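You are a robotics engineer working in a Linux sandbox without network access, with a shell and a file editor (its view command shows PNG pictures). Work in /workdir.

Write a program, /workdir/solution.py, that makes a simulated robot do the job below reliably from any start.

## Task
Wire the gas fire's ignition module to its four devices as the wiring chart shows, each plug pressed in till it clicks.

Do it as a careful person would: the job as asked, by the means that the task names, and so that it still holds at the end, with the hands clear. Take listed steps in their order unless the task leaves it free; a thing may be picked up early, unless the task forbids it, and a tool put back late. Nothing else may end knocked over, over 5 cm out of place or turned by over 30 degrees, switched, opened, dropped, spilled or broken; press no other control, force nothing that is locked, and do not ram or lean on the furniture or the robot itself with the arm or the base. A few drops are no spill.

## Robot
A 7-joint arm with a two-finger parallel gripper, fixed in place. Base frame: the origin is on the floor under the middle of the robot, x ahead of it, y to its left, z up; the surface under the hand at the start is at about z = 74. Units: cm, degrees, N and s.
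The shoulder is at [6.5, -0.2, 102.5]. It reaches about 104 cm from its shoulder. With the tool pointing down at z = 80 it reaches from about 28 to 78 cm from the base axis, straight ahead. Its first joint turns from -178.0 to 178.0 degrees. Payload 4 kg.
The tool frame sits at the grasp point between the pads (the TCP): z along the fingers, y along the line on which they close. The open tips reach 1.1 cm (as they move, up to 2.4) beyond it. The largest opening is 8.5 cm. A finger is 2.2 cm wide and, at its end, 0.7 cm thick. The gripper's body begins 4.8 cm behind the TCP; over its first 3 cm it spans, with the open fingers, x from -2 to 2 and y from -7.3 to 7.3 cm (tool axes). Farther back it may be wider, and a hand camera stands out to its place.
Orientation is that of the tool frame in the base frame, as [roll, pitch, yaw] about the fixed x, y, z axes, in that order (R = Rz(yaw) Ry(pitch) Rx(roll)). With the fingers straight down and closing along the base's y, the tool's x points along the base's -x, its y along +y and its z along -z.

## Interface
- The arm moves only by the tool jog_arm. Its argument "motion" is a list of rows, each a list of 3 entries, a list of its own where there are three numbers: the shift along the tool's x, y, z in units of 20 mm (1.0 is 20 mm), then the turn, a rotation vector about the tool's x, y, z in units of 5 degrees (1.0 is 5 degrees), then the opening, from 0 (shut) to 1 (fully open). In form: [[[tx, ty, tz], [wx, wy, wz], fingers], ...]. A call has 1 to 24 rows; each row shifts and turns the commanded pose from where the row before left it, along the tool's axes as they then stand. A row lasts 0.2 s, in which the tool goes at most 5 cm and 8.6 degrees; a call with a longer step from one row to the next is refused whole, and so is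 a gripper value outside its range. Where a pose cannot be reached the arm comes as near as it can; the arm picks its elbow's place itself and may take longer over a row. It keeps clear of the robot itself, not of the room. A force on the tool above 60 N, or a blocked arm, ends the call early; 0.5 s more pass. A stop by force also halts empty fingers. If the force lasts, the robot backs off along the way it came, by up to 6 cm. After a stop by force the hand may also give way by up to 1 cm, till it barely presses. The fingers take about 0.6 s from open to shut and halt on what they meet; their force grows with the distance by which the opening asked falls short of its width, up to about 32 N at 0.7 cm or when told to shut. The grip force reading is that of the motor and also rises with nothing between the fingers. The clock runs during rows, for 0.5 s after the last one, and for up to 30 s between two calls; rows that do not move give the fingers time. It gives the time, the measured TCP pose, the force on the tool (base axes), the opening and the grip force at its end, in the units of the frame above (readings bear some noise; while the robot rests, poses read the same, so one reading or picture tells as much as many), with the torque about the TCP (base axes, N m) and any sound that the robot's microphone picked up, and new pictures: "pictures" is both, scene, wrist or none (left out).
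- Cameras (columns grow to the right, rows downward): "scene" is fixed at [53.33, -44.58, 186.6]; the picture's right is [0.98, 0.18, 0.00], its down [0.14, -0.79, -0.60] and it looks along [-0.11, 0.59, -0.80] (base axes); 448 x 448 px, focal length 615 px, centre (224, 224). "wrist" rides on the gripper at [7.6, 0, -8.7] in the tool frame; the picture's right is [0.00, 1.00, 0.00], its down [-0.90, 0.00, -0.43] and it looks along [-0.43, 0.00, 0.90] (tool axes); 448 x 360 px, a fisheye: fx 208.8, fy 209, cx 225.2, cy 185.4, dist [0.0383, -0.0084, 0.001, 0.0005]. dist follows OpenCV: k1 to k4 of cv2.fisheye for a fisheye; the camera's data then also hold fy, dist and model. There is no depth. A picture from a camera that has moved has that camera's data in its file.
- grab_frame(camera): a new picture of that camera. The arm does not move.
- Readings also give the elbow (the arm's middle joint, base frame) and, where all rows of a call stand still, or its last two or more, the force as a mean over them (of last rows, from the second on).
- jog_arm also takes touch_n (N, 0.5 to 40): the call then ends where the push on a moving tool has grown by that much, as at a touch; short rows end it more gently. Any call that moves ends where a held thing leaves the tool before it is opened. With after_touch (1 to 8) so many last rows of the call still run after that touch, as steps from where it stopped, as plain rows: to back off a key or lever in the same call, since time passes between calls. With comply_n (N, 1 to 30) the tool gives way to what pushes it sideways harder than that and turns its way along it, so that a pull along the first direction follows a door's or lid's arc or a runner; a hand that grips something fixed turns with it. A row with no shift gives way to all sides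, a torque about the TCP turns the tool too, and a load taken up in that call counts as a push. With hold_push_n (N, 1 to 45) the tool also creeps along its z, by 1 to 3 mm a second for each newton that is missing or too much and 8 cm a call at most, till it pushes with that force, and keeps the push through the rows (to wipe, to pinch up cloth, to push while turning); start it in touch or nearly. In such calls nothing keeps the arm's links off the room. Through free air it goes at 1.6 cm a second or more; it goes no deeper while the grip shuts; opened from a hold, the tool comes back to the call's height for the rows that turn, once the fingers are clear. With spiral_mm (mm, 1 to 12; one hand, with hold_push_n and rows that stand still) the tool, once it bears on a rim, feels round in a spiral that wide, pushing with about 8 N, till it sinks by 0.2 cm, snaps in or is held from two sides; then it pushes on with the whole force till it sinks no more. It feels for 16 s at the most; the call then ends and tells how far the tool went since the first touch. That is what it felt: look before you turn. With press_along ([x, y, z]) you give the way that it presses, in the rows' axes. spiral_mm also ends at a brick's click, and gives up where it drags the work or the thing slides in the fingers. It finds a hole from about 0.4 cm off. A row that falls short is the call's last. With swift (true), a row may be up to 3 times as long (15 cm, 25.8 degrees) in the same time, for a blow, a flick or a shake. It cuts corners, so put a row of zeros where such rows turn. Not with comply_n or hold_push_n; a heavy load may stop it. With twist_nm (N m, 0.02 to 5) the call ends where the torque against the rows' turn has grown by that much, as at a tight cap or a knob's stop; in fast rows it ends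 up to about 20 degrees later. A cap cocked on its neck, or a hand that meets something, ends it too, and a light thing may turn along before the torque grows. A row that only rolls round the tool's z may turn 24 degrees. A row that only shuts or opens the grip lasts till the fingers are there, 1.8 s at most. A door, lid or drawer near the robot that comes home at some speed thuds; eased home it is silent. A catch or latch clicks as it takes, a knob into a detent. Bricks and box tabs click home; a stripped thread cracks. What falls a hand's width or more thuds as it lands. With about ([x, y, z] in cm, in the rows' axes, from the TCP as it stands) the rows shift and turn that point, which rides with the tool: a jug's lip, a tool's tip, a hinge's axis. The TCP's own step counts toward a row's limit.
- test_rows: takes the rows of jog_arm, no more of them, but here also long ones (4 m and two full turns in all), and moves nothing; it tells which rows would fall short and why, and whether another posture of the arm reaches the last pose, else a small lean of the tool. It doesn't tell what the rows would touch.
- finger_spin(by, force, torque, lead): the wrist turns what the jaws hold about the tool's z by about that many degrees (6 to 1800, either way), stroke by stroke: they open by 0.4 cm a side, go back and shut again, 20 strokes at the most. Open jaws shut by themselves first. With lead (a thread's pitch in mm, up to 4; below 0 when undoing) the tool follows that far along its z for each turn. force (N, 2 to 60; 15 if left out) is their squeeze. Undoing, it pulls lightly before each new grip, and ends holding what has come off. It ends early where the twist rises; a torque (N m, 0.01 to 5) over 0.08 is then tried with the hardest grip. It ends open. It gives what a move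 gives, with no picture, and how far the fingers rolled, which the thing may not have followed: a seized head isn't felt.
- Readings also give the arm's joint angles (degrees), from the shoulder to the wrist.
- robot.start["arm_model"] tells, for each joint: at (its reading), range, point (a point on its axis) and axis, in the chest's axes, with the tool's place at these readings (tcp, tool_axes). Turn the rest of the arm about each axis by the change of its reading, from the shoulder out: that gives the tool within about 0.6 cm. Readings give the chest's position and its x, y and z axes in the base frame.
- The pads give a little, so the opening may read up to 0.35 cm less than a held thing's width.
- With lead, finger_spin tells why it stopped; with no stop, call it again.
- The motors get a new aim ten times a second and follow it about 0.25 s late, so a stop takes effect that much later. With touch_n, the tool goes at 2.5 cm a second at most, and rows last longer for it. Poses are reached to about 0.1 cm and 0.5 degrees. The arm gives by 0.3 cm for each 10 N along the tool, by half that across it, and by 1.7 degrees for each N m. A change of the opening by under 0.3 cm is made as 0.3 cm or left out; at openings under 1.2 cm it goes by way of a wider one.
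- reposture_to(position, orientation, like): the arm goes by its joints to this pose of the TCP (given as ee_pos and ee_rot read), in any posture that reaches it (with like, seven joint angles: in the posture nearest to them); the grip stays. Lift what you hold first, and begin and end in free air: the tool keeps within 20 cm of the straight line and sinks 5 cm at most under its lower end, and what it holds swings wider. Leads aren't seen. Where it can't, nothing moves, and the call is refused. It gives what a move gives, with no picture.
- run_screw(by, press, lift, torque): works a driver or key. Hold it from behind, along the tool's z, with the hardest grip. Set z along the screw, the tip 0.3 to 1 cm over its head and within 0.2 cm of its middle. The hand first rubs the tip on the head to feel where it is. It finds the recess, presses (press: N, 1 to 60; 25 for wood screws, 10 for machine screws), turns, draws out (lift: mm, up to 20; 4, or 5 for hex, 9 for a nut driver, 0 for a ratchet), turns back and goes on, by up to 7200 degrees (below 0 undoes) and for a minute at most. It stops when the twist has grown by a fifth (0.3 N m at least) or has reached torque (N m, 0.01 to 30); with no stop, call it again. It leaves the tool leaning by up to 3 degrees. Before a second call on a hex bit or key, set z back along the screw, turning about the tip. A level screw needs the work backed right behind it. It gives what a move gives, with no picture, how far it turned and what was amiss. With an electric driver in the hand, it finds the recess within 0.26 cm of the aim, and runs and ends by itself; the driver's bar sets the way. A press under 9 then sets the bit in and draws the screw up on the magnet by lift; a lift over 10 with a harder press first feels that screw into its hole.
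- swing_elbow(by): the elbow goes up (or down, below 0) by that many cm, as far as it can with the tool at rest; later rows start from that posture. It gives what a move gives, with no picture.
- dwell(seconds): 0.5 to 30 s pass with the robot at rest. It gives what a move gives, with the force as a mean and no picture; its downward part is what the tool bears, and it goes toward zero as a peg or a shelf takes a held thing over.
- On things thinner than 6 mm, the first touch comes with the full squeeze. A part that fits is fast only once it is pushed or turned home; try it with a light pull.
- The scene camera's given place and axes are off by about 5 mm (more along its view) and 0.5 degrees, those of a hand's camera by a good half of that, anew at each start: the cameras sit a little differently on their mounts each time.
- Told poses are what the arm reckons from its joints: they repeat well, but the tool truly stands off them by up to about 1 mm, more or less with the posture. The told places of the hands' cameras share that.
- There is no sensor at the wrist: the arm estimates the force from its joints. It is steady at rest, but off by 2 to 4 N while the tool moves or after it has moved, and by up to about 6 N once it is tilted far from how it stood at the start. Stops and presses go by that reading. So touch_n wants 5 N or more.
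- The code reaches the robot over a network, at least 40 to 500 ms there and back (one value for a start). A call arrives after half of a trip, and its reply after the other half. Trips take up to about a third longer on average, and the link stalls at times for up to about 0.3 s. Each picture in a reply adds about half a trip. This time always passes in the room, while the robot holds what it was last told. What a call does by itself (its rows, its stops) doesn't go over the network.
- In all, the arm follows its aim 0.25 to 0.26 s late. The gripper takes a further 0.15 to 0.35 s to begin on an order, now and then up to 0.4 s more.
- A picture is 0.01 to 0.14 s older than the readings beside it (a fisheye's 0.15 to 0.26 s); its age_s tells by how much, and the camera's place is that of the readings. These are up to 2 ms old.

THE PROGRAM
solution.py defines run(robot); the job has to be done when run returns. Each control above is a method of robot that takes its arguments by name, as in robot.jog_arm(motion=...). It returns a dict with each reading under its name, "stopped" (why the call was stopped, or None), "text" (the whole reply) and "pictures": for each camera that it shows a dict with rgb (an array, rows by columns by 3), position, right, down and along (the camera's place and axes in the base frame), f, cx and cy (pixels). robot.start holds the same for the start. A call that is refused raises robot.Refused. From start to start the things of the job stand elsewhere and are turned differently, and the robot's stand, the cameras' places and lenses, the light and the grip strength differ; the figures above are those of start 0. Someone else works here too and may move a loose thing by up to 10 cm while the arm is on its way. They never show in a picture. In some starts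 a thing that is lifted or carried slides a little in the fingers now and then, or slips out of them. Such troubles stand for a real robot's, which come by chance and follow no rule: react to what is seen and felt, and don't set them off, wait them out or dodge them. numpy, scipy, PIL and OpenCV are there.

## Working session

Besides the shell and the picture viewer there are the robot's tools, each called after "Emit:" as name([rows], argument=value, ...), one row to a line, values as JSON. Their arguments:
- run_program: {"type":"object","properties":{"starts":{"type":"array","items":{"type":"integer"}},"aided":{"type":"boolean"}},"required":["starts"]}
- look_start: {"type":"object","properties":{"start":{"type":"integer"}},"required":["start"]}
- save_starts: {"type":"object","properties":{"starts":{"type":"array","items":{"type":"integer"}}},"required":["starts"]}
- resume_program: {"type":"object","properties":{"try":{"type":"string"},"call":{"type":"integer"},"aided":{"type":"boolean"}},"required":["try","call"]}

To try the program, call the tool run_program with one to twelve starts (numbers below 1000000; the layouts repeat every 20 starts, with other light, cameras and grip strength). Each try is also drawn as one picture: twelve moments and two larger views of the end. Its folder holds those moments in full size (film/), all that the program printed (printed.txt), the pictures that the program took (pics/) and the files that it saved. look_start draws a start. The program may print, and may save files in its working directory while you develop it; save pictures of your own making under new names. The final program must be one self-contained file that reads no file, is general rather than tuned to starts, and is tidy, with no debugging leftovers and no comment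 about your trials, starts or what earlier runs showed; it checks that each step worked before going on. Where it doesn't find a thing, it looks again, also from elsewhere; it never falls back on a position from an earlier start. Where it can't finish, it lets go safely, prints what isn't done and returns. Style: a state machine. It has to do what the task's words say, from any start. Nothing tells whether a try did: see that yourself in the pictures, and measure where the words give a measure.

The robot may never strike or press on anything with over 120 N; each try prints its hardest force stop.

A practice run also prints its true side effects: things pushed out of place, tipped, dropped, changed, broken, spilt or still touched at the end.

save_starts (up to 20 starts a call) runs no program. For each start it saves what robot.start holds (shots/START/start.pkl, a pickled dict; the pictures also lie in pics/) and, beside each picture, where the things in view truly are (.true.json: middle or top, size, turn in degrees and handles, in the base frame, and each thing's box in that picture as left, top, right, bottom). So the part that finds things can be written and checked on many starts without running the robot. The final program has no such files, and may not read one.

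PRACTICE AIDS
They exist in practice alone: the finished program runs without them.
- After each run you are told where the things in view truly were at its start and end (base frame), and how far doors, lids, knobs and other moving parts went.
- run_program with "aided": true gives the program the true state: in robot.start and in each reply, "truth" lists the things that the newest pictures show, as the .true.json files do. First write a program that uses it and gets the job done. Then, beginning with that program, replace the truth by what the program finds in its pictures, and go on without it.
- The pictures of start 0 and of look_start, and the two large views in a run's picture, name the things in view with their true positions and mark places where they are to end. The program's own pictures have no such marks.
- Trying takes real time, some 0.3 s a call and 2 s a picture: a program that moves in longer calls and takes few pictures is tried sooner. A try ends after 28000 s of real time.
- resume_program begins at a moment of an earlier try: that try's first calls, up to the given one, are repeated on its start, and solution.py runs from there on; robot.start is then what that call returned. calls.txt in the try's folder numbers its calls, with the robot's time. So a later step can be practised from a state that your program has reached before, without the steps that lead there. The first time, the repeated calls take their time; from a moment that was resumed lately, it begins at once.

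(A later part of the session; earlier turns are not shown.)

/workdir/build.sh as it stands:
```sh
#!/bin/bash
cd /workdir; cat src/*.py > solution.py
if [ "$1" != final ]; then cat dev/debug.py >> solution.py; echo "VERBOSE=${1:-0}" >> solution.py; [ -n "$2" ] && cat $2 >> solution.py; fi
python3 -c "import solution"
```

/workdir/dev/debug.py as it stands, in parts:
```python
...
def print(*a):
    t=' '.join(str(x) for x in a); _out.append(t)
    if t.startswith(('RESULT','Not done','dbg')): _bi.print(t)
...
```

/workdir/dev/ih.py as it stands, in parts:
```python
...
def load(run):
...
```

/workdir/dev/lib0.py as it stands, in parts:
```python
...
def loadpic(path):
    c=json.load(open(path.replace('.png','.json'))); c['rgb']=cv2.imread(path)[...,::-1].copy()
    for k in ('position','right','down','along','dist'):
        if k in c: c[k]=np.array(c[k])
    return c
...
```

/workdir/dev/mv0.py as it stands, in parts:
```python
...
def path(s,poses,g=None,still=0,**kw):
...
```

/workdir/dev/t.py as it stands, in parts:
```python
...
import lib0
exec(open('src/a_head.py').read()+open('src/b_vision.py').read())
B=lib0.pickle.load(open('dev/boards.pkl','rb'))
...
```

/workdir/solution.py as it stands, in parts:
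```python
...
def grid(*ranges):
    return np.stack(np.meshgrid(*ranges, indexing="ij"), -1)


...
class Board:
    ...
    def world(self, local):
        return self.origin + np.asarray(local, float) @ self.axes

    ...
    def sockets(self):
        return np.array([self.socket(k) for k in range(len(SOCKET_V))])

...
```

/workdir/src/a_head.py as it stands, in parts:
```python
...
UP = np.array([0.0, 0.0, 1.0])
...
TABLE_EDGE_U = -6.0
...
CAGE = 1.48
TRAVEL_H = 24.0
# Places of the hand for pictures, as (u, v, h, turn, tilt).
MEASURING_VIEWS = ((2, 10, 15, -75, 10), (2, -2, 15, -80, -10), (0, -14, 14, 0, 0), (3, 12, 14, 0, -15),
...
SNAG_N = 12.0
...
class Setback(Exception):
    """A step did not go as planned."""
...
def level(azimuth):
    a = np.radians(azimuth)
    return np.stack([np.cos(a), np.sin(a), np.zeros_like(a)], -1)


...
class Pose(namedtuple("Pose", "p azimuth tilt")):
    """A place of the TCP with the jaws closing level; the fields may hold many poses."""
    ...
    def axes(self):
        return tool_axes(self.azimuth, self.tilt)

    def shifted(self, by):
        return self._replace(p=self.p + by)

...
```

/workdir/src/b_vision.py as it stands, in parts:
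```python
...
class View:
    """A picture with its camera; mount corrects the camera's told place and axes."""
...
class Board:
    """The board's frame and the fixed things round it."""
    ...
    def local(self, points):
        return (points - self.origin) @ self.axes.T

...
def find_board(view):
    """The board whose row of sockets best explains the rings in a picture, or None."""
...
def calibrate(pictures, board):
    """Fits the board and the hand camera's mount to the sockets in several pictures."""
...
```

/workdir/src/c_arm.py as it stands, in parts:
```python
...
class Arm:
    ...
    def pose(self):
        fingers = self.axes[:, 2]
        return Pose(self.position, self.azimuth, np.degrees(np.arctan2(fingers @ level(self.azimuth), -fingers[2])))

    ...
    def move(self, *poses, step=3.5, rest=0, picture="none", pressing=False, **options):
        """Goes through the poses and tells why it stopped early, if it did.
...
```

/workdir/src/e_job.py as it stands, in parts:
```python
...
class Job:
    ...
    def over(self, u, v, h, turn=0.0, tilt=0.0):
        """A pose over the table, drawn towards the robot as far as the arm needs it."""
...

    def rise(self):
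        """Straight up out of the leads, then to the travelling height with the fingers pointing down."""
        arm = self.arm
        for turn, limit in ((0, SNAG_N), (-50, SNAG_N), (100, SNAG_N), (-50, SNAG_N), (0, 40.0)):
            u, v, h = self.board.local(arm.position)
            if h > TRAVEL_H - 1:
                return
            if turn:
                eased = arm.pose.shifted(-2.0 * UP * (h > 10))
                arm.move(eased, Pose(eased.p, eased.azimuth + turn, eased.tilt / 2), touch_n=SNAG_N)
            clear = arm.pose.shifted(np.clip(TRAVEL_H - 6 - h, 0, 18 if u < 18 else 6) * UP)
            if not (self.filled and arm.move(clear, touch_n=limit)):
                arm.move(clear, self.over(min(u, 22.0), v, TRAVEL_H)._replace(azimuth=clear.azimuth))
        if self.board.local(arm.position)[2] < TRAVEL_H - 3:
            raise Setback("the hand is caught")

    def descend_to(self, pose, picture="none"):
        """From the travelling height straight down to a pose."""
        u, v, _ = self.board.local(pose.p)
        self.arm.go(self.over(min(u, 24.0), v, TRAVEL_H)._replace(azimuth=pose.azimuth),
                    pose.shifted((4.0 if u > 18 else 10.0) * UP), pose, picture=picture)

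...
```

View /workdir/runs/027_start103/film.png

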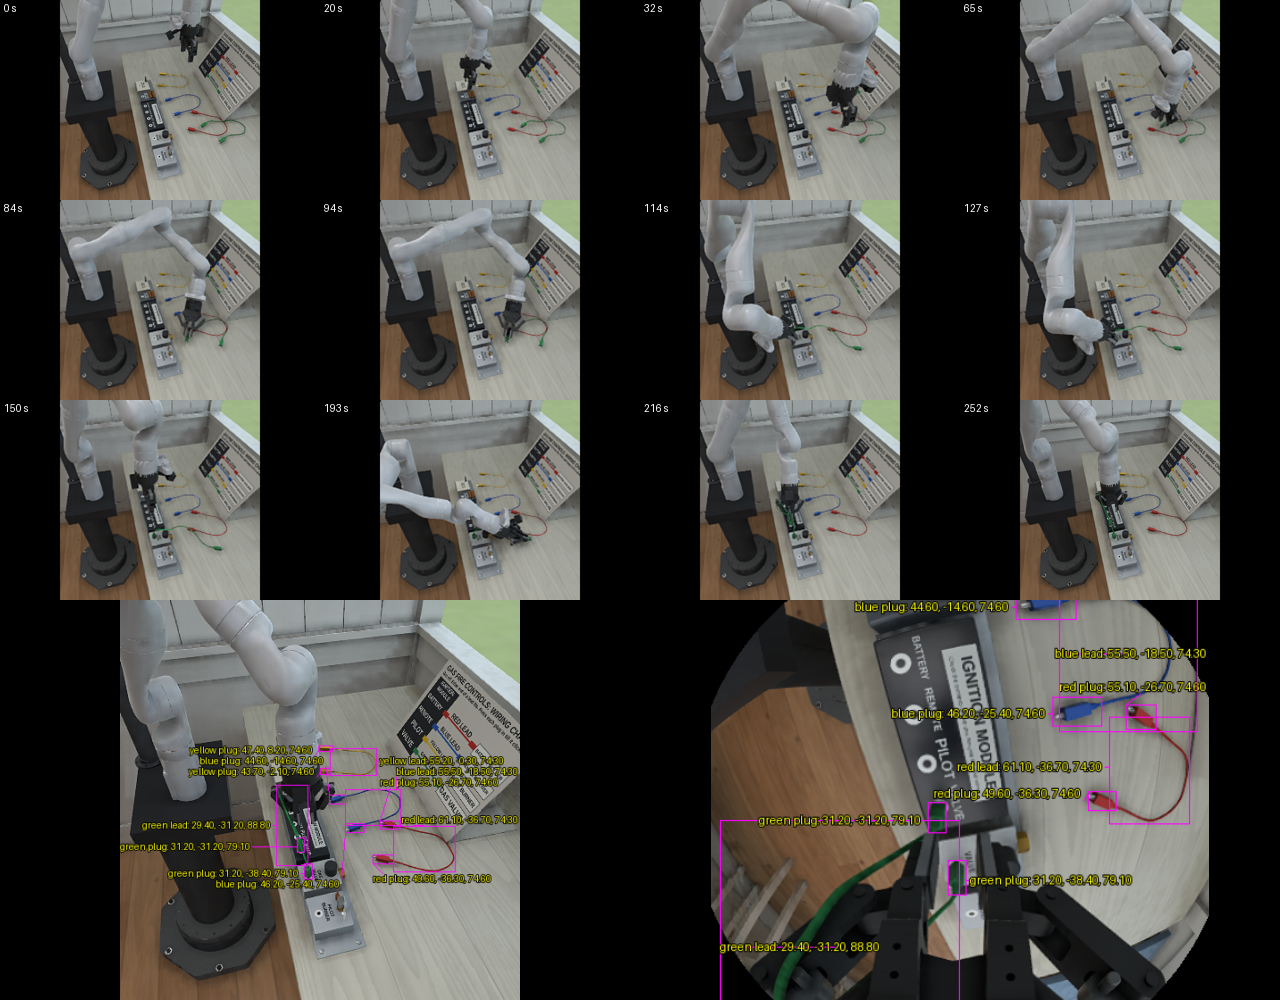

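```bash
cd /workdir && tail -30 runs/027_start103/calls.txt; ls runs/027_start103/pics | tail -12; ls runs/027_start103/film
```

```text
67 185.0 s jog_arm
68 188.6 s jog_arm
69 191.1 s jog_arm
70 193.1 s test_rows
71 196.6 s jog_arm
72 203.6 s jog_arm
73 207.2 s jog_arm
74 208.6 s jog_arm
75 210.4 s jog_arm
76 212.3 s jog_arm
77 214.2 s jog_arm
78 215.6 s jog_arm
79 217.0 s jog_arm
80 218.3 s jog_arm
81 219.7 s jog_arm
82 221.1 s jog_arm
83 222.5 s jog_arm
84 223.9 s jog_arm
85 224.9 s jog_arm
86 226.9 s jog_arm
87 229.3 s jog_arm
88 230.8 s jog_arm
89 234.0 s jog_arm
90 235.6 s jog_arm
91 239.6 s jog_arm
92 243.1 s jog_arm
93 246.3 s jog_arm
94 247.9 s jog_arm
95 250.2 s jog_arm
96 251.7 s jog_arm
078_wrist.json
078_wrist.png
079_wrist.json
079_wrist.png
081_wrist.json
081_wrist.png
092_wrist.json
092_wrist.png
099_wrist.json
099_wrist.png
100_wrist.json
100_wrist.png
00_0s.png
01_20s.png
02_32s.png
03_65s.png
04_84s.png
05_94s.png
06_114s.png
07_127s.png
08_150s.png
09_193s.png
10_216s.png
11_252s.png
```

```bash
cd /workdir && python3 - <<'EOF'
import cv2,numpy as np
d='/workdir/runs/027_start103/'
a=cv2.resize(cv2.imread(d+'film/11_252s.png')[120:300,240:400],None,fx=4,fy=4,interpolation=cv2.INTER_CUBIC)
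b=cv2.resize(cv2.imread(d+'film/10_216s.png')[120:300,240:400],None,fx=4,fy=4,interpolation=cv2.INTER_CUBIC)
w=[cv2.resize(cv2.imread(d+f'pics/{n}_wrist.png'),(640,514)) for n in ('099','100')]
g=lambda im:(255*(im/255.)**.7).astype(np.uint8)
cv2.imwrite('/workdir/v/a.png',g(np.vstack([np.hstack([b,a]),np.hstack(w)])))
EOF
cat runs/027_start103/pics/100_wrist.json; grep -c "" runs/02[1-3]_*/dbg.txt | head -2; grep -A6 "press:" runs/02[0-3]_*/dbg.txt | grep -B1 -A3 "\[survey\]" | grep "stopped" | cut -c1-200
```

```text
{"position": [34.22, -18.56, 85.48], "right": [0.9714, -0.2374, 0.002], "down": [-0.1253, -0.5051, 0.854], "along": [-0.2017, -0.8297, -0.5204], "f": 208.8, "cx": 225.2, "cy": 185.4, "fy": 209.0, "dist": [0.0383, -0.0084, 0.001, 0.0005], "model": "fisheye", "age_s": 0.25}runs/021_start1/dbg.txt:91
runs/021_start13/dbg.txt:95
runs/021_start17/dbg.txt-      #276 jog_ t=665 p=[50.12 22.05 77.66] F=[-2.2  1.6 -0.4] w=1.32 J=[ 40  45  14  97  -5  40 -86] stopped in row 3: the force on the tool changed by as much as was asked; 
runs/022_start31/dbg.txt-      #326 jog_ t=716 p=[52.64 27.82 77.16] F=[-1.1  0.1  2.3] w=1.28 J=[-16  74 -70  89  53  53  48] stopped in row 3: the force on the tool changed by as much as was asked; 
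runs/022_start58/dbg.txt-      #286 jog_ t=710 p=[42.07 24.79 89.8 ] F=[ 2.2  0.  -5.2] w=2.17 J=[ 25  49  -4  69  -8  94 -17] stopped in row 15: the force on the tool changed by as much as was asked;
runs/022_start58/dbg.txt-      #289 jog_ t=712 p=[41.9  24.69 90.22] F=[-0.1 -0.5 -8.3] w=2.17 J=[ 25  48  -4  69  -8  94 -17] stopped in row 1: the force on the tool changed by as much as was asked; 
runs/023_start53/dbg.txt-      #78 jog_ t=169 p=[68.2   3.12 78.1 ] F=[ 0.4 -0.9  3.4] w=1.28 J=[ 51  82  62  65  -7  59 -98] stopped in row 2: the force on the tool changed by as much as was asked; t
```

View /workdir/v/a.png

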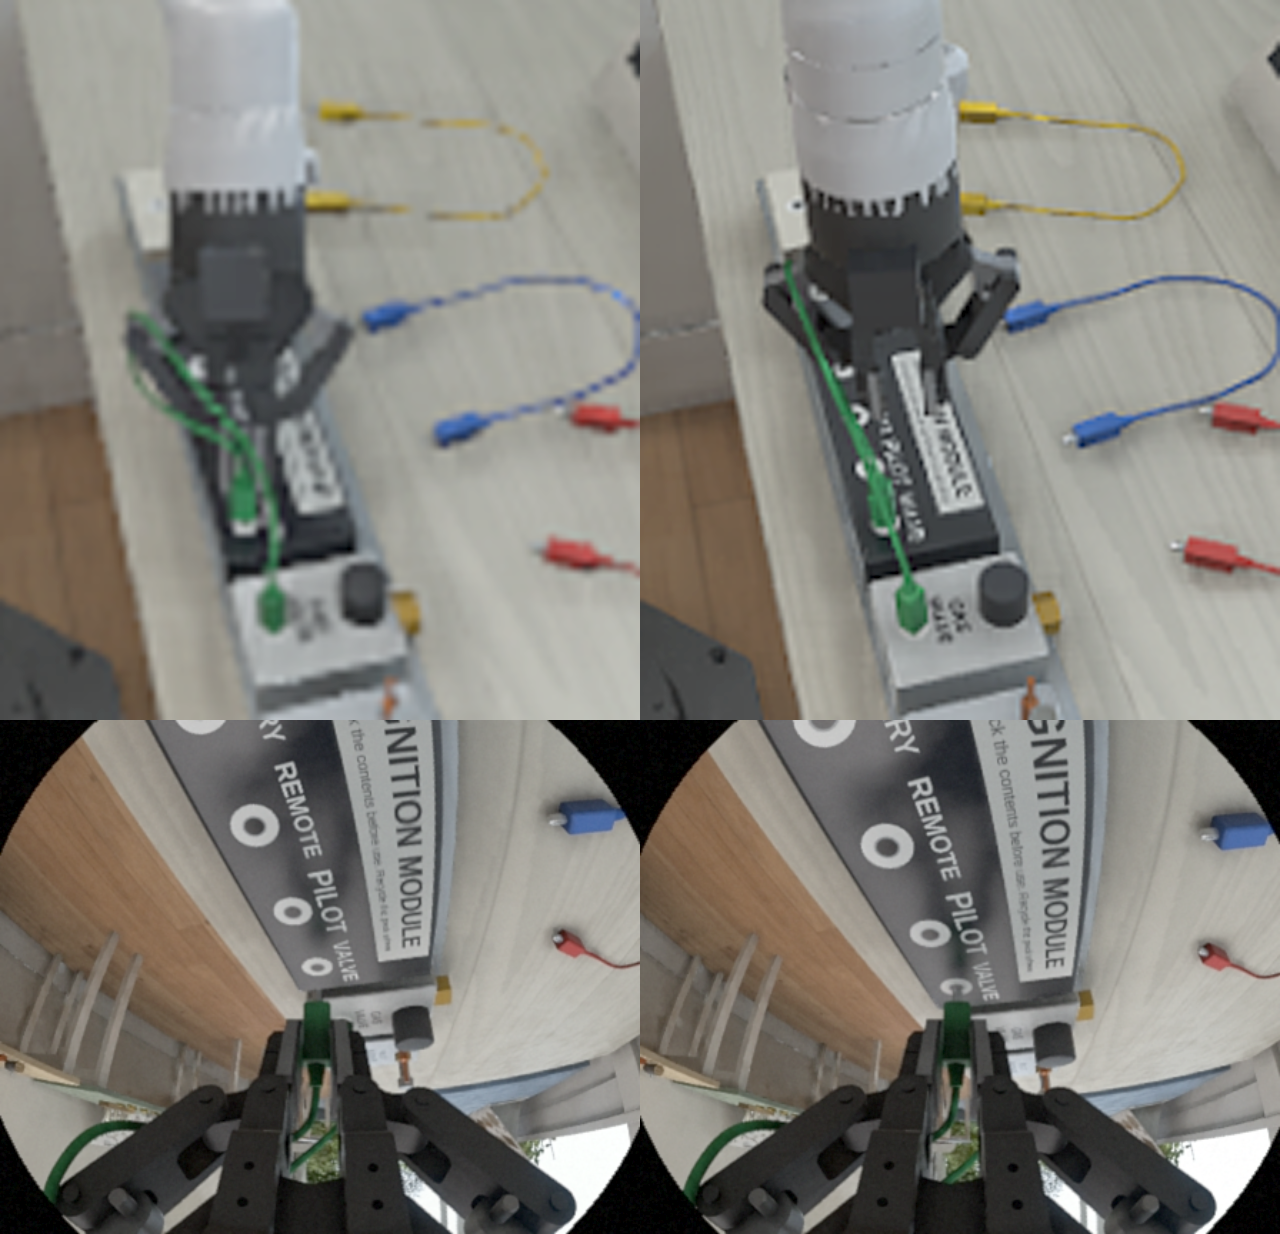

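```bash
cd /workdir && cat > dev/cal.py <<'EOF'
# cal.py RUN: board and mount from the saved pictures of a final-build run
import sys,glob; sys.path.insert(0,'/workdir/dev'); sys.path.insert(0,'/workdir')
import lib0,numpy as np,solution as S
fs=sorted(glob.glob(f'/workdir/runs/{sys.argv[1]}/pics/*_wrist.png'))[1:8]
P=[lib0.loadpic(f) for f in fs]; b=S.find_board(S.View(P[0])); b,m=S.calibrate(P[1:],b)
print(f'job.board=Board(*{[round(float(x),3) for x in (*b.origin,b.azimuth)]}); job.mount=np.array({m.round(5).tolist()})')
EOF
python3 dev/cal.py 027_start103 | tee dev/cal103.txt
cat > dev/pre_x.py <<EOF
def PRE(job):
    $(cat dev/cal103.txt)
    job.filled.update({6:'green',5:'green'}); job.leans.update({6:-134.,5:76.}); job.scene=1
    a=job.arm; a.opening=2.2; b=job.board
    def show(t,st=None,pic=False):
        F=a.force; T=np.array(a.reply['torque']); r=100*np.cross(F,T)/(F@F+1e-6)
        print('dbg',t,bool(st),b.local(a.position),'az %.0f tilt %.0f'%(a.pose.azimuth,a.pose.tilt),'F',F,'T',T,'r tool',a.axes.T@r)
    def exp():
        show('start')
        st=a.move(a.pose.shifted(10*UP),touch_n=SNAG_N,picture='both'); show('up',st)
        st=a.move(rest=3,pressing=True); show('rest',st)
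        top=a.pose
        for side in (90,-90):
            low=top._replace(p=top.p*[1,1,0]+(74+11.5)*UP)
            st=a.move(low,touch_n=SNAG_N); show('low',st)
            st=a.move(low.shifted(18*level(top.azimuth+side)),touch_n=SNAG_N,picture='both'); show('side%d'%side,st)
            if not st: break
        return None
    job.find_board=exp
EOF
./build.sh 0 dev/pre_x.py
```

```text
job.board=Board(*[31.177, -24.924, 74.004, -0.002]); job.mount=np.array([0.2182, -0.08968, 0.14186, -0.00147, -0.0, 0.00442])
```

Emit:
resume_program(try="027_start103", call=87, aided=true)

```text
start 103: the program ran to its end; ended at 250 s after 16 calls; force stops 0; side effects: none; picture: runs/028_start103/film.png
truly, at the start (base frame, cm): red lead middle [61.1, -36.6, 74.3]; red plug middle [55.1, -26.7, 74.6], turned -119.0 degrees; red plug middle [49.6, -36.3, 74.6], turned -120.0 degrees; blue lead middle [55.5, -18.5, 74.3]; blue plug middle [44.6, -14.6, 74.6], turned -82.0 degrees; blue plug middle [46.2, -25.4, 74.6], turned -82.0 degrees; yellow lead middle [55.2, -0.3, 74.3]; yellow plug middle [47.4, 8.2, 74.6], turned -109.0 degrees; yellow plug middle [43.7, -2.1, 74.6], turned -109.0 degrees; green lead middle [68.2, -39.2, 74.3]; green plug middle [56.2, -35.3, 74.6], turned -66.0 degrees; green plug middle [60.7, -45.4, 74.6], turned -66.0 degrees; wiring chart middle [76.7, -14.9, 87.3], turned -92.0 degrees
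truly, at the end (base frame, cm): red lead middle [61.1, -36.7, 74.3]; red plug middle [55.1, -26.7, 74.6], turned -119.0 degrees; red plug middle [49.6, -36.3, 74.6], turned -120.0 degrees; blue lead middle [55.5, -18.5, 74.3]; blue plug middle [44.6, -14.6, 74.6], turned -82.0 degrees; blue plug middle [46.2, -25.4, 74.6], turned -82.0 degrees; yellow lead middle [55.2, -0.3, 74.3]; yellow plug middle [47.4, 8.2, 74.6], turned -109.0 degrees; yellow plug middle [43.7, -2.1, 74.6], turned -109.0 degrees; green lead middle [33.5, -29.0, 85.9]; green plug middle [31.3, -38.4, 79.1], turned -55.0 degrees; green plug middle [31.3, -31.2, 79.1], turned 166.0 degrees; wiring chart middle [76.7, -14.9, 87.3], turned -92.0 degrees
dbg start False [ 1.   -3.16  9.62] az 76 tilt -34 F [ 1.2 -4.  -0.8] T [0.19 0.   0.09] r tool [-3.9  -1.58 -2.45]
dbg up True [ 0.99 -3.28 10.08] az 77 tilt -34 F [ 2.9 -6.2 -3.8] T [ 0.36 -0.02  0.12] r tool [-4.49 -0.65 -1.28]
dbg rest False [ 0.97 -3.22 10.07] az 77 tilt -34 F [ 3.97 -7.23 -4.69] T [ 0.56  0.12 -0.05] r tool [-4.78  1.62 -2.85]
dbg low True [ 0.99 -3.31 10.25] az 77 tilt -33 F [ 3.5 -7.3 -6.4] T [ 0.7  -0.05  0.14] r tool [-6.58 -0.15 -1.22]
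dbg side90 True [ 0.42 -3.24 10.  ] az 78 tilt -33 F [ 5.1 -6.8 -3.2] T [0.48 0.   0.  ] r tool [-3.69  0.43 -2.31]
dbg low True [ 0.67 -3.41 10.23] az 78 tilt -33 F [ 4.3 -5.5 -5.5] T [ 0.49 -0.05 -0.15] r tool [-3.7   1.26 -1.35]
dbg side-90 True [14.95 -6.91 11.12] az 77 tilt -34 F [ 0.9 -1.3  1.9] T [ 0.46 -0.04  0.02] r tool [  6.43  -2.17 -15.34]
Not done: the red plug is not in the battery holder socket.
Not done: the red plug is not in the module BATTERY socket.
Not done: the blue plug is not in the remote receiver socket.
Not done: the blue plug is not in the module REMOTE socket.
Not done: the yellow plug is not in the pilot burner socket.
Not done: the yellow plug is not in the module PILOT socket.
RESULT filled 2 tries [0, 0, 0, 0, 0, 0, 0, 0] real 64
```

```bash
cd /workdir && ls runs/028_start103/pics runs/028_start103/film; python3 - <<'EOF'
import cv2,numpy as np,glob
d='/workdir/runs/028_start103/'
fs=sorted(glob.glob(d+'film/*.png'))
g=lambda im:(255*(im/255.)**.7).astype(np.uint8)
ims=[cv2.resize(cv2.imread(f)[120:300,240:420],None,fx=2.2,fy=2.2,interpolation=cv2.INTER_CUBIC) for f in fs[-8:]]
cv2.imwrite('/workdir/v/a.png',g(np.vstack([np.hstack(ims[:4]),np.hstack(ims[4:])])))
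EOF
python3 - <<'EOF'
import pickle,numpy as np
D=pickle.load(open('/workdir/runs/028_start103/log.pkl','rb'))
for n,name,st,kw,r,p in D['log']:
    if 'ee_pos' in r: print(n,len(kw['motion']),r['ee_pos'],r['contact_force'],r['torque'],str(r['stopped'])[:40])
EOF
```

```text
runs/028_start103/film:
00_0s.png
01_20s.png
02_59s.png
03_77s.png
04_94s.png
05_114s.png
06_141s.png
07_182s.png
08_216s.png
09_231s.png
10_240s.png
11_250s.png

runs/028_start103/pics:
116_scene.json
116_scene.png
116_wrist.json
116_wrist.png
117_scene.json
117_scene.png
118_wrist.json
118_wrist.png
121_scene.json
121_scene.png
122_wrist.json
122_wrist.png
123_scene.json
123_scene.png
123_wrist.json
123_wrist.png
124_scene.json
124_scene.png
125_wrist.json
125_wrist.png
127_scene.json
127_scene.png
128_wrist.json
128_wrist.png
129_scene.json
129_scene.png
129_wrist.json
129_wrist.png
130_scene.json
130_scene.png
131_wrist.json
131_wrist.png
1 5 [32.17, -28.2, 84.08] [2.9, -6.2, -3.8] [0.36, -0.02, 0.12] stopped in row 1: the force on the tool 
4 3 [32.15, -28.14, 84.07] [4.2, -7.6, -5.0] [0.56, 0.12, -0.05] None
5 1 [32.17, -28.23, 84.25] [3.5, -7.3, -6.4] [0.7, -0.05, 0.14] stopped in row 1: the force on the tool 
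8 8 [31.6, -28.16, 84.0] [5.1, -6.8, -3.2] [0.48, 0.0, 0.0] stopped in row 1: the force on the tool 
11 1 [31.85, -28.33, 84.23] [4.3, -5.5, -5.5] [0.49, -0.05, -0.15] stopped in row 1: the force on the tool 
14 8 [46.13, -31.83, 85.12] [0.9, -1.3, 1.9] [0.46, -0.04, 0.02] stopped in row 6: the force on the tool 
```

View /workdir/v/a.png

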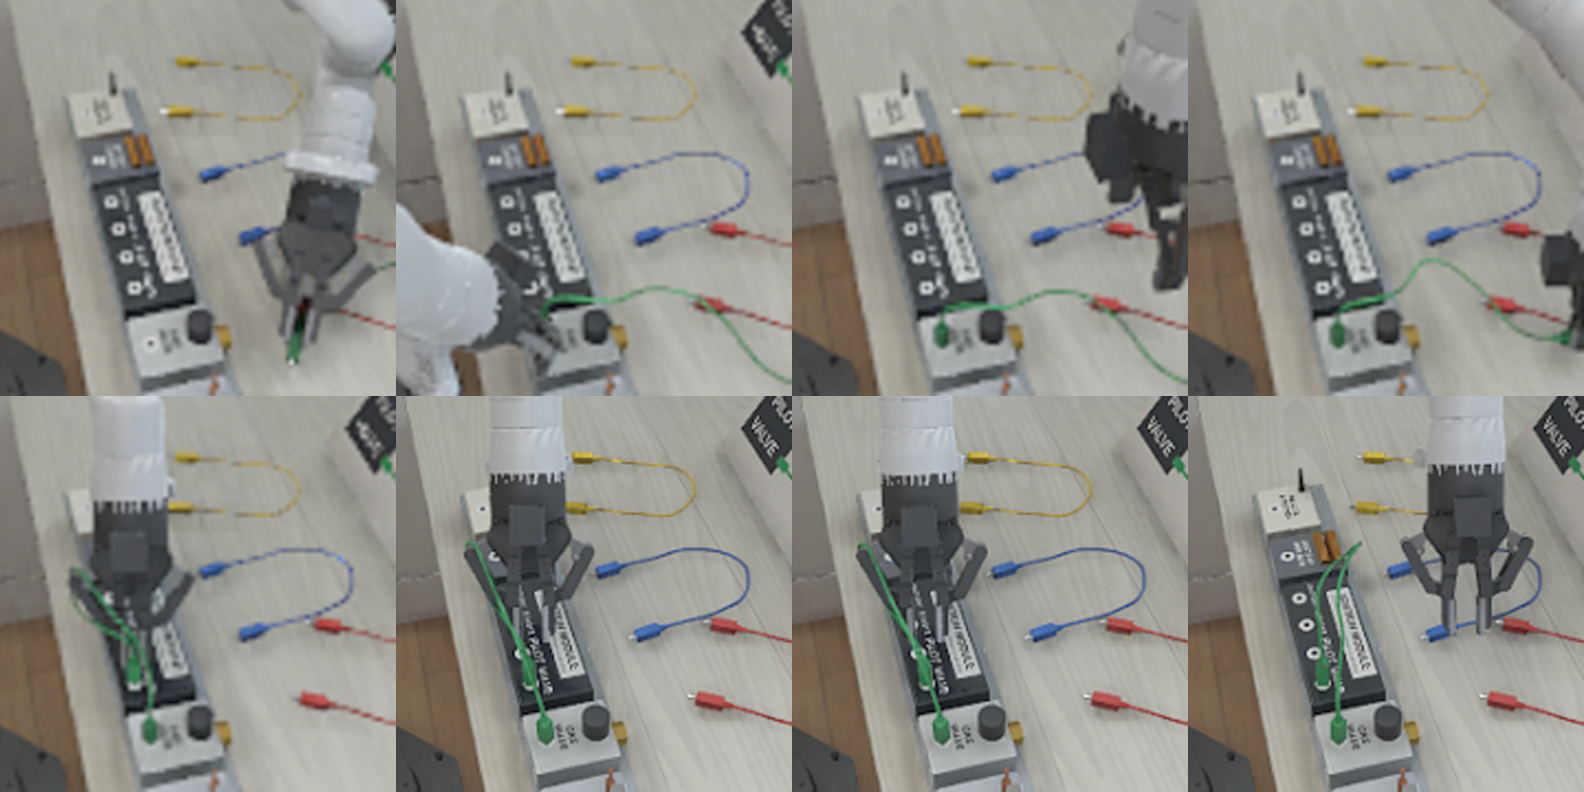

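```bash
cd /workdir && python3 - <<'EOF'
p='src/e_job.py'; s=open(p).read()
old=s[s.index('    def rise(self):'):s.index('    def descend_to')]
new='''    def lift(self, limit):
        """Straight up out of the leads, then to the travelling height; tells whether the hand got there."""
        arm = self.arm
        u, v, h = self.board.local(arm.position)
        if h < TRAVEL_H - 1:
            clear = arm.pose.shifted(np.clip(TRAVEL_H - 6 - h, 0, 18 if u < 18 else 6) * UP)
            if not (self.filled and arm.move(clear, touch_n=limit)):
                arm.move(clear, self.over(min(u, 22.0), v, TRAVEL_H)._replace(azimuth=clear.azimuth))
        return self.board.local(arm.position)[2] > TRAVEL_H - 3

    def rise(self):
        """Lifts the hand. If a loop holds it back, it gives slack and draws out sideways, each way in turn."""
        arm, board, start = self.arm, self.board, self.arm.pose
        u, v, _ = board.local(start.p)
        for turn, side in grid([0.0, -50.0, 50.0], [-90.0, 90.0, 180.0, 0.0]).reshape(-1, 2):
            if self.lift(SNAG_N):
                return
            h = min(board.local(arm.position)[2], SLACK_H)
            eased = Pose(board.world([u, v, h]), start.azimuth + turn, start.tilt / (3 if turn else 1))
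            out = [u, v, h] + 14.0 * level(eased.azimuth + side - board.azimuth)
            out[0] = np.clip(out[0], min(u, TABLE_EDGE_U), max(u, 22.0))
            arm.move(eased, touch_n=SNAG_N)
            arm.move(eased._replace(p=board.world(out)), touch_n=SNAG_N)
        if not self.lift(40.0):
            raise Setback("the hand is caught")

'''
open(p,'w').write(s.replace(old,new))
p='src/a_head.py'; s=open(p).read()
s=s.replace("TRAVEL_H = 24.0\n","# The hand travels over all leads; at the lower height it still clears the plugs in their sockets.\nTRAVEL_H, SLACK_H = 24.0, 10.5\n")
open(p,'w').write(s)
EOF
cat > dev/pre_x.py <<EOF
def PRE(job):
    $(cat dev/cal103.txt)
    job.filled.update({6:'green',5:'green'}); job.leans.update({6:-134.,5:76.}); job.scene=1
    job.arm.opening=2.2
    job.find_board=lambda: job.survey
    job.choose=lambda: None
EOF
./build.sh 1 dev/pre_x.py
# test the unlucky order: the right side comes last
sed -i 's/\[-90.0, 90.0, 180.0, 0.0\]/[90.0, 180.0, 0.0, -90.0]/' solution.py; grep -n "90.0, 180.0, 0.0" solution.py
```

```text
1178:        for turn, side in grid([0.0, -50.0, 50.0], [90.0, 180.0, 0.0, -90.0]).reshape(-1, 2):
```

Emit:
resume_program(try="027_start103", call=87, aided=true)

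```text
start 103: the program ran to its end; ended at 264 s after 21 calls; force stops 0; side effects: none; picture: runs/029_start103/film.png
truly, at the start (base frame, cm): red lead middle [61.1, -36.6, 74.3]; red plug middle [55.1, -26.7, 74.6], turned -119.0 degrees; red plug middle [49.6, -36.3, 74.6], turned -120.0 degrees; blue lead middle [55.5, -18.5, 74.3]; blue plug middle [44.6, -14.6, 74.6], turned -82.0 degrees; blue plug middle [46.2, -25.4, 74.6], turned -82.0 degrees; yellow lead middle [55.2, -0.3, 74.3]; yellow plug middle [47.4, 8.2, 74.6], turned -109.0 degrees; yellow plug middle [43.7, -2.1, 74.6], turned -109.0 degrees; green lead middle [68.2, -39.2, 74.3]; green plug middle [56.2, -35.3, 74.6], turned -66.0 degrees; green plug middle [60.7, -45.4, 74.6], turned -66.0 degrees; wiring chart middle [76.7, -14.9, 87.3], turned -92.0 degrees
truly, at the end (base frame, cm): red lead middle [61.1, -36.7, 74.3]; red plug middle [55.1, -26.7, 74.6], turned -119.0 degrees; red plug middle [49.6, -36.3, 74.6], turned -120.0 degrees; blue lead middle [55.5, -18.5, 74.3]; blue plug middle [44.6, -14.6, 74.6], turned -82.0 degrees; blue plug middle [46.2, -25.4, 74.6], turned -82.0 degrees; yellow lead middle [55.2, -0.3, 74.3]; yellow plug middle [47.4, 8.2, 74.6], turned -109.0 degrees; yellow plug middle [43.7, -2.1, 74.6], turned -109.0 degrees; green lead middle [25.9, -37.0, 83.2]; green plug middle [31.2, -38.6, 79.1], turned -54.0 degrees; green plug middle [31.2, -31.4, 79.1], turned 165.0 degrees
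Not done: the red plug is not in the battery holder socket.
Not done: the red plug is not in the module BATTERY socket.
Not done: the blue plug is not in the remote receiver socket.
Not done: the blue plug is not in the module REMOTE socket.
Not done: the yellow plug is not in the pilot burner socket.
Not done: the yellow plug is not in the module PILOT socket.
RESULT filled 2 tries [0, 0, 0, 0, 0, 0, 0, 0] real 81
```

```bash
cd /workdir && cut -c1-190 runs/029_start103/dbg.txt | head -50
```

```text
[survey] #0
      #3 jog_ t=231 p=[ 32.16 -28.18  84.07] F=[ 2.6 -6.4 -3.6] w=2.11 J=[-13  30  11 129  63  32  41] stopped in row 1: the force on the tool changed by as much as was asked; the commanded 
      #4 jog_ t=233 p=[ 32.18 -28.09  84.04] F=[ 3.6 -9.7 -7. ] w=2.08 J=[-13  30  10 129  62  33  41] 
      #7 jog_ t=234 p=[ 31.65 -27.92  83.79] F=[ 4.4 -8.4 -4. ] w=2.08 J=[-12  29  12 131  66  30  38] stopped in row 1: the force on the tool changed by as much as was asked; the commanded 
      #10 jog_ t=237 p=[ 31.88 -28.11  84.16] F=[ 4.  -6.8 -4.9] w=2.11 J=[-14  28  11 131  65  30  41] stopped in row 1: the force on the tool changed by as much as was asked; the commanded
      #11 jog_ t=239 p=[ 32.12 -28.14  84.15] F=[ 2.5 -7.7 -5.7] w=2.11 J=[-12  30  11 129  63  33  40] 
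      #14 jog_ t=244 p=[ 29.71 -37.96  84.34] F=[1.4 3.8 2.3] w=2.15 J=[-27  31  14 124  68  25  53] stopped in row 4: the force on the tool changed by as much as was asked; the commanded po
      #15 jog_ t=249 p=[ 29.59 -38.07  92.03] F=[ 1.3 -1.   1.6] w=2.15 J=[-32  20   8 120  53  36  72] 
      #16 jog_ t=251 p=[ 29.66 -37.93  98.01] F=[ 0.4 -0.2 -1.6] w=2.15 J=[-70  24 -18  91   8  67 128] 
      #17 jog_ t=254 p=[ 46.21 -45.97  97.98] F=[ 0.53 -1.32  0.81] w=8.51 J=[-49  45   1  51  -1  84  49] 
      #18 jog_ t=257 p=[ 45.13 -24.91  98.05] F=[ 0.13 -0.15  0.74] w=8.51 J=[-33  24  -1  88   1  68  32] 
      #19 jog_ t=259 p=[46.25 -3.89 97.97] F=[ 0.5  -0.52  0.14] w=8.51 J=[-10  17  -6  99   2  64   4] 
      #20 jog_ t=262 p=[ 30.07 -13.87  97.93] F=[-0.74 -1.63  0.28] w=8.51 J=[-28   1   3 119   0  60  30] 
      #21 jog_ t=264 p=[ 30.19 -35.97  98.01] F=[-0.08 -2.02  1.09] w=8.51 J=[-48  20  12  94  -4  66  60] 
    r [ 18.35 -11.29   0.71] az149 dip-2 m0.95 | err [-0.07  0.08  0.12] ang 2 tilt 90
    r [23.78 -1.76  0.69] az151 dip-2 m0.95 | err [-0.14  0.02  0.09] ang 2 tilt 90
    b [13.33 10.44  0.65] az-172 dip-1 m0.93 | err [-0.1   0.12  0.06] ang 1 tilt 90
    b [14.92 -0.43  0.7 ] az-172 dip-1 m0.91 | err [-0.1   0.04  0.11] ang 1 tilt 90
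    y [16.09 33.2   0.64] az162 dip-4 m0.95 | err [-0.13  0.08  0.05] ang 4 tilt 90
    y [12.44 22.86  0.59] az160 dip-2 m0.92 | err [-0.08  0.04 -0.  ] ang 2 tilt 90
    t=264 filled [5, 6] loops {'g': '14/-10..0'} h [('g', 0.1, 4), ('g', 0.1, 4)]
Not done: the red plug is not in the battery holder socket.
Not done: the red plug is not in the module BATTERY socket.
Not done: the blue plug is not in the remote receiver socket.
Not done: the blue plug is not in the module REMOTE socket.
Not done: the yellow plug is not in the pilot burner socket.
Not done: the yellow plug is not in the module PILOT socket.
END red plug [23.92 -1.78  0.6 ] 90
END red plug [ 18.42 -11.38   0.6 ] 90
END blue plug [13.42 10.32  0.6 ] 90
END blue plug [15.02 -0.48  0.6 ] 90
END yellow plug [16.22 33.12  0.6 ] 90
END yellow plug [12.52 22.82  0.6 ] 90
END green plug [  0.02 -13.68   5.1 ] 4
END green plug [ 0.02 -6.48  5.1 ] 4
RESULT filled 2 tries [0, 0, 0, 0, 0, 0, 0, 0] real 81
```

```bash
cd /workdir && ./build.sh 1 dev/pre_x.py && grep -n "90.0, 180.0, 0.0" solution.py
```

```text
1178:        for turn, side in grid([0.0, -50.0, 50.0], [-90.0, 90.0, 180.0, 0.0]).reshape(-1, 2):
```

Emit:
resume_program(try="027_start103", call=94, aided=true)

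```text
start 103: the program ran to its end; ended at 277 s after 12 calls; force stops 0; side effects: none; picture: runs/030_start103/film.png
truly, at the start (base frame, cm): red lead middle [61.1, -36.6, 74.3]; red plug middle [55.1, -26.7, 74.6], turned -119.0 degrees; red plug middle [49.6, -36.3, 74.6], turned -120.0 degrees; blue lead middle [55.5, -18.5, 74.3]; blue plug middle [44.6, -14.6, 74.6], turned -82.0 degrees; blue plug middle [46.2, -25.4, 74.6], turned -82.0 degrees; yellow lead middle [55.2, -0.3, 74.3]; yellow plug middle [47.4, 8.2, 74.6], turned -109.0 degrees; yellow plug middle [43.7, -2.1, 74.6], turned -109.0 degrees; green lead middle [68.2, -39.2, 74.3]; green plug middle [56.2, -35.3, 74.6], turned -66.0 degrees; green plug middle [60.7, -45.4, 74.6], turned -66.0 degrees; wiring chart middle [76.7, -14.9, 87.3], turned -92.0 degrees
truly, at the end (base frame, cm): red lead middle [61.1, -36.7, 74.3]; red plug middle [55.1, -26.7, 74.6], turned -119.0 degrees; red plug middle [49.6, -36.3, 74.6], turned -120.0 degrees; blue lead middle [55.5, -18.5, 74.3]; blue plug middle [44.6, -14.6, 74.6], turned -82.0 degrees; blue plug middle [46.2, -25.4, 74.6], turned -82.0 degrees; yellow lead middle [55.2, -0.3, 74.3]; yellow plug middle [47.4, 8.2, 74.6], turned -109.0 degrees; yellow plug middle [43.7, -2.1, 74.6], turned -109.0 degrees; green lead middle [28.1, -30.1, 86.5]; green plug middle [31.2, -38.4, 79.1], turned -55.0 degrees; green plug middle [31.2, -31.2, 79.1], turned 165.0 degrees
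Not done: the red plug is not in the battery holder socket.
Not done: the red plug is not in the module BATTERY socket.
Not done: the blue plug is not in the remote receiver socket.
Not done: the blue plug is not in the module REMOTE socket.
Not done: the yellow plug is not in the pilot burner socket.
Not done: the yellow plug is not in the module PILOT socket.
RESULT filled 2 tries [0, 0, 0, 0, 0, 0, 0, 0] real 44
```

```bash
cd /workdir && cut -c1-170 runs/030_start103/dbg.txt | head -50
```

```text
[survey] #0
      #3 jog_ t=249 p=[ 32.53 -29.07  87.11] F=[ 2.4 -6.3 -5.3] w=2.11 J=[-65  26 -25 114  20  42 104] stopped in row 1: the force on the tool changed by as much as was a
      #4 jog_ t=252 p=[ 32.25 -28.78  84.64] F=[-0.1 -0.6  1. ] w=2.15 J=[-61  28 -22 115  23  39 100] 
      #5 jog_ t=259 p=[ 45.94 -32.2   84.5 ] F=[ 0.8 -1.5 -0.8] w=2.15 J=[-50  41 -21  91  23  52  95] 
      #6 jog_ t=262 p=[ 45.97 -32.23  92.06] F=[-0.1 -2.   0.5] w=2.15 J=[-51  35 -24  85  20  62  98] 
      #7 jog_ t=264 p=[ 45.95 -32.14  97.94] F=[ 0.  -1.6  0.1] w=2.15 J=[-54  33 -26  77  15  73 104] 
      #8 jog_ t=267 p=[ 46.19 -45.97  97.9 ] F=[ 1.33 -0.94 -0.88] w=8.51 J=[-51  46  -6  50   4  85  47] 
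      #9 jog_ t=270 p=[ 45.22 -24.85  98.03] F=[ 0.85 -1.01 -0.21] w=8.51 J=[-38  25  -8  88   4  68  29] 
      #10 jog_ t=272 p=[46.16 -3.95 98.1 ] F=[-0.4  -1.41 -0.14] w=8.51 J=[-17  18 -15  99   5  64   1] 
      #11 jog_ t=274 p=[ 30.23 -13.95  97.88] F=[-0.8  -1.39 -0.7 ] w=8.51 J=[-36   1  -5 119   0  60  30] 
      #12 jog_ t=277 p=[ 30.13 -35.87  98.08] F=[-0.43 -1.42 -0.24] w=8.51 J=[-54  20   4  94  -1  66  57] 
    r [23.77 -1.72  0.63] az151 dip-1 m0.96 | err [-0.15  0.05  0.03] ang 1 tilt 90
    r [ 18.35 -11.3    0.66] az149 dip-2 m0.94 | err [-0.08  0.08  0.07] ang 2 tilt 90
    b [13.31 10.47  0.63] az-172 dip-1 m0.92 | err [-0.11  0.14  0.03] ang 1 tilt 90
    b [14.91 -0.42  0.66] az-172 dip-1 m0.90 | err [-0.12  0.06  0.06] ang 1 tilt 90
    y [16.09 33.25  0.63] az161 dip-3 m0.94 | err [-0.13  0.13  0.03] ang 3 tilt 90
    y [12.44 22.91  0.56] az161 dip-2 m0.92 | err [-0.08  0.09 -0.04] ang 3 tilt 90
    t=277 filled [5, 6] loops {'g': '17/-6..0'} h [('g', 0.1, 3), ('g', 0.1, 3)]
Not done: the red plug is not in the battery holder socket.
Not done: the red plug is not in the module BATTERY socket.
Not done: the blue plug is not in the remote receiver socket.
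Not done: the blue plug is not in the module REMOTE socket.
Not done: the yellow plug is not in the pilot burner socket.
Not done: the yellow plug is not in the module PILOT socket.
END red plug [23.92 -1.78  0.6 ] 90
END red plug [ 18.42 -11.38   0.6 ] 90
END blue plug [13.42 10.32  0.6 ] 90
END blue plug [15.02 -0.48  0.6 ] 90
END yellow plug [16.22 33.12  0.6 ] 90
END yellow plug [12.52 22.82  0.6 ] 90
END green plug [  0.02 -13.48   5.1 ] 3
END green plug [ 0.02 -6.28  5.1 ] 3
RESULT filled 2 tries [0, 0, 0, 0, 0, 0, 0, 0] real 44
```

```bash
cd /workdir && ./build.sh final && awk 'length>120' solution.py | wc -l && grep -c -i "debug\|truth\|pickle" solution.py; cp solution.py dev/final_v9.py && cp -r src dev/src_v9
```

```text
0
0
```

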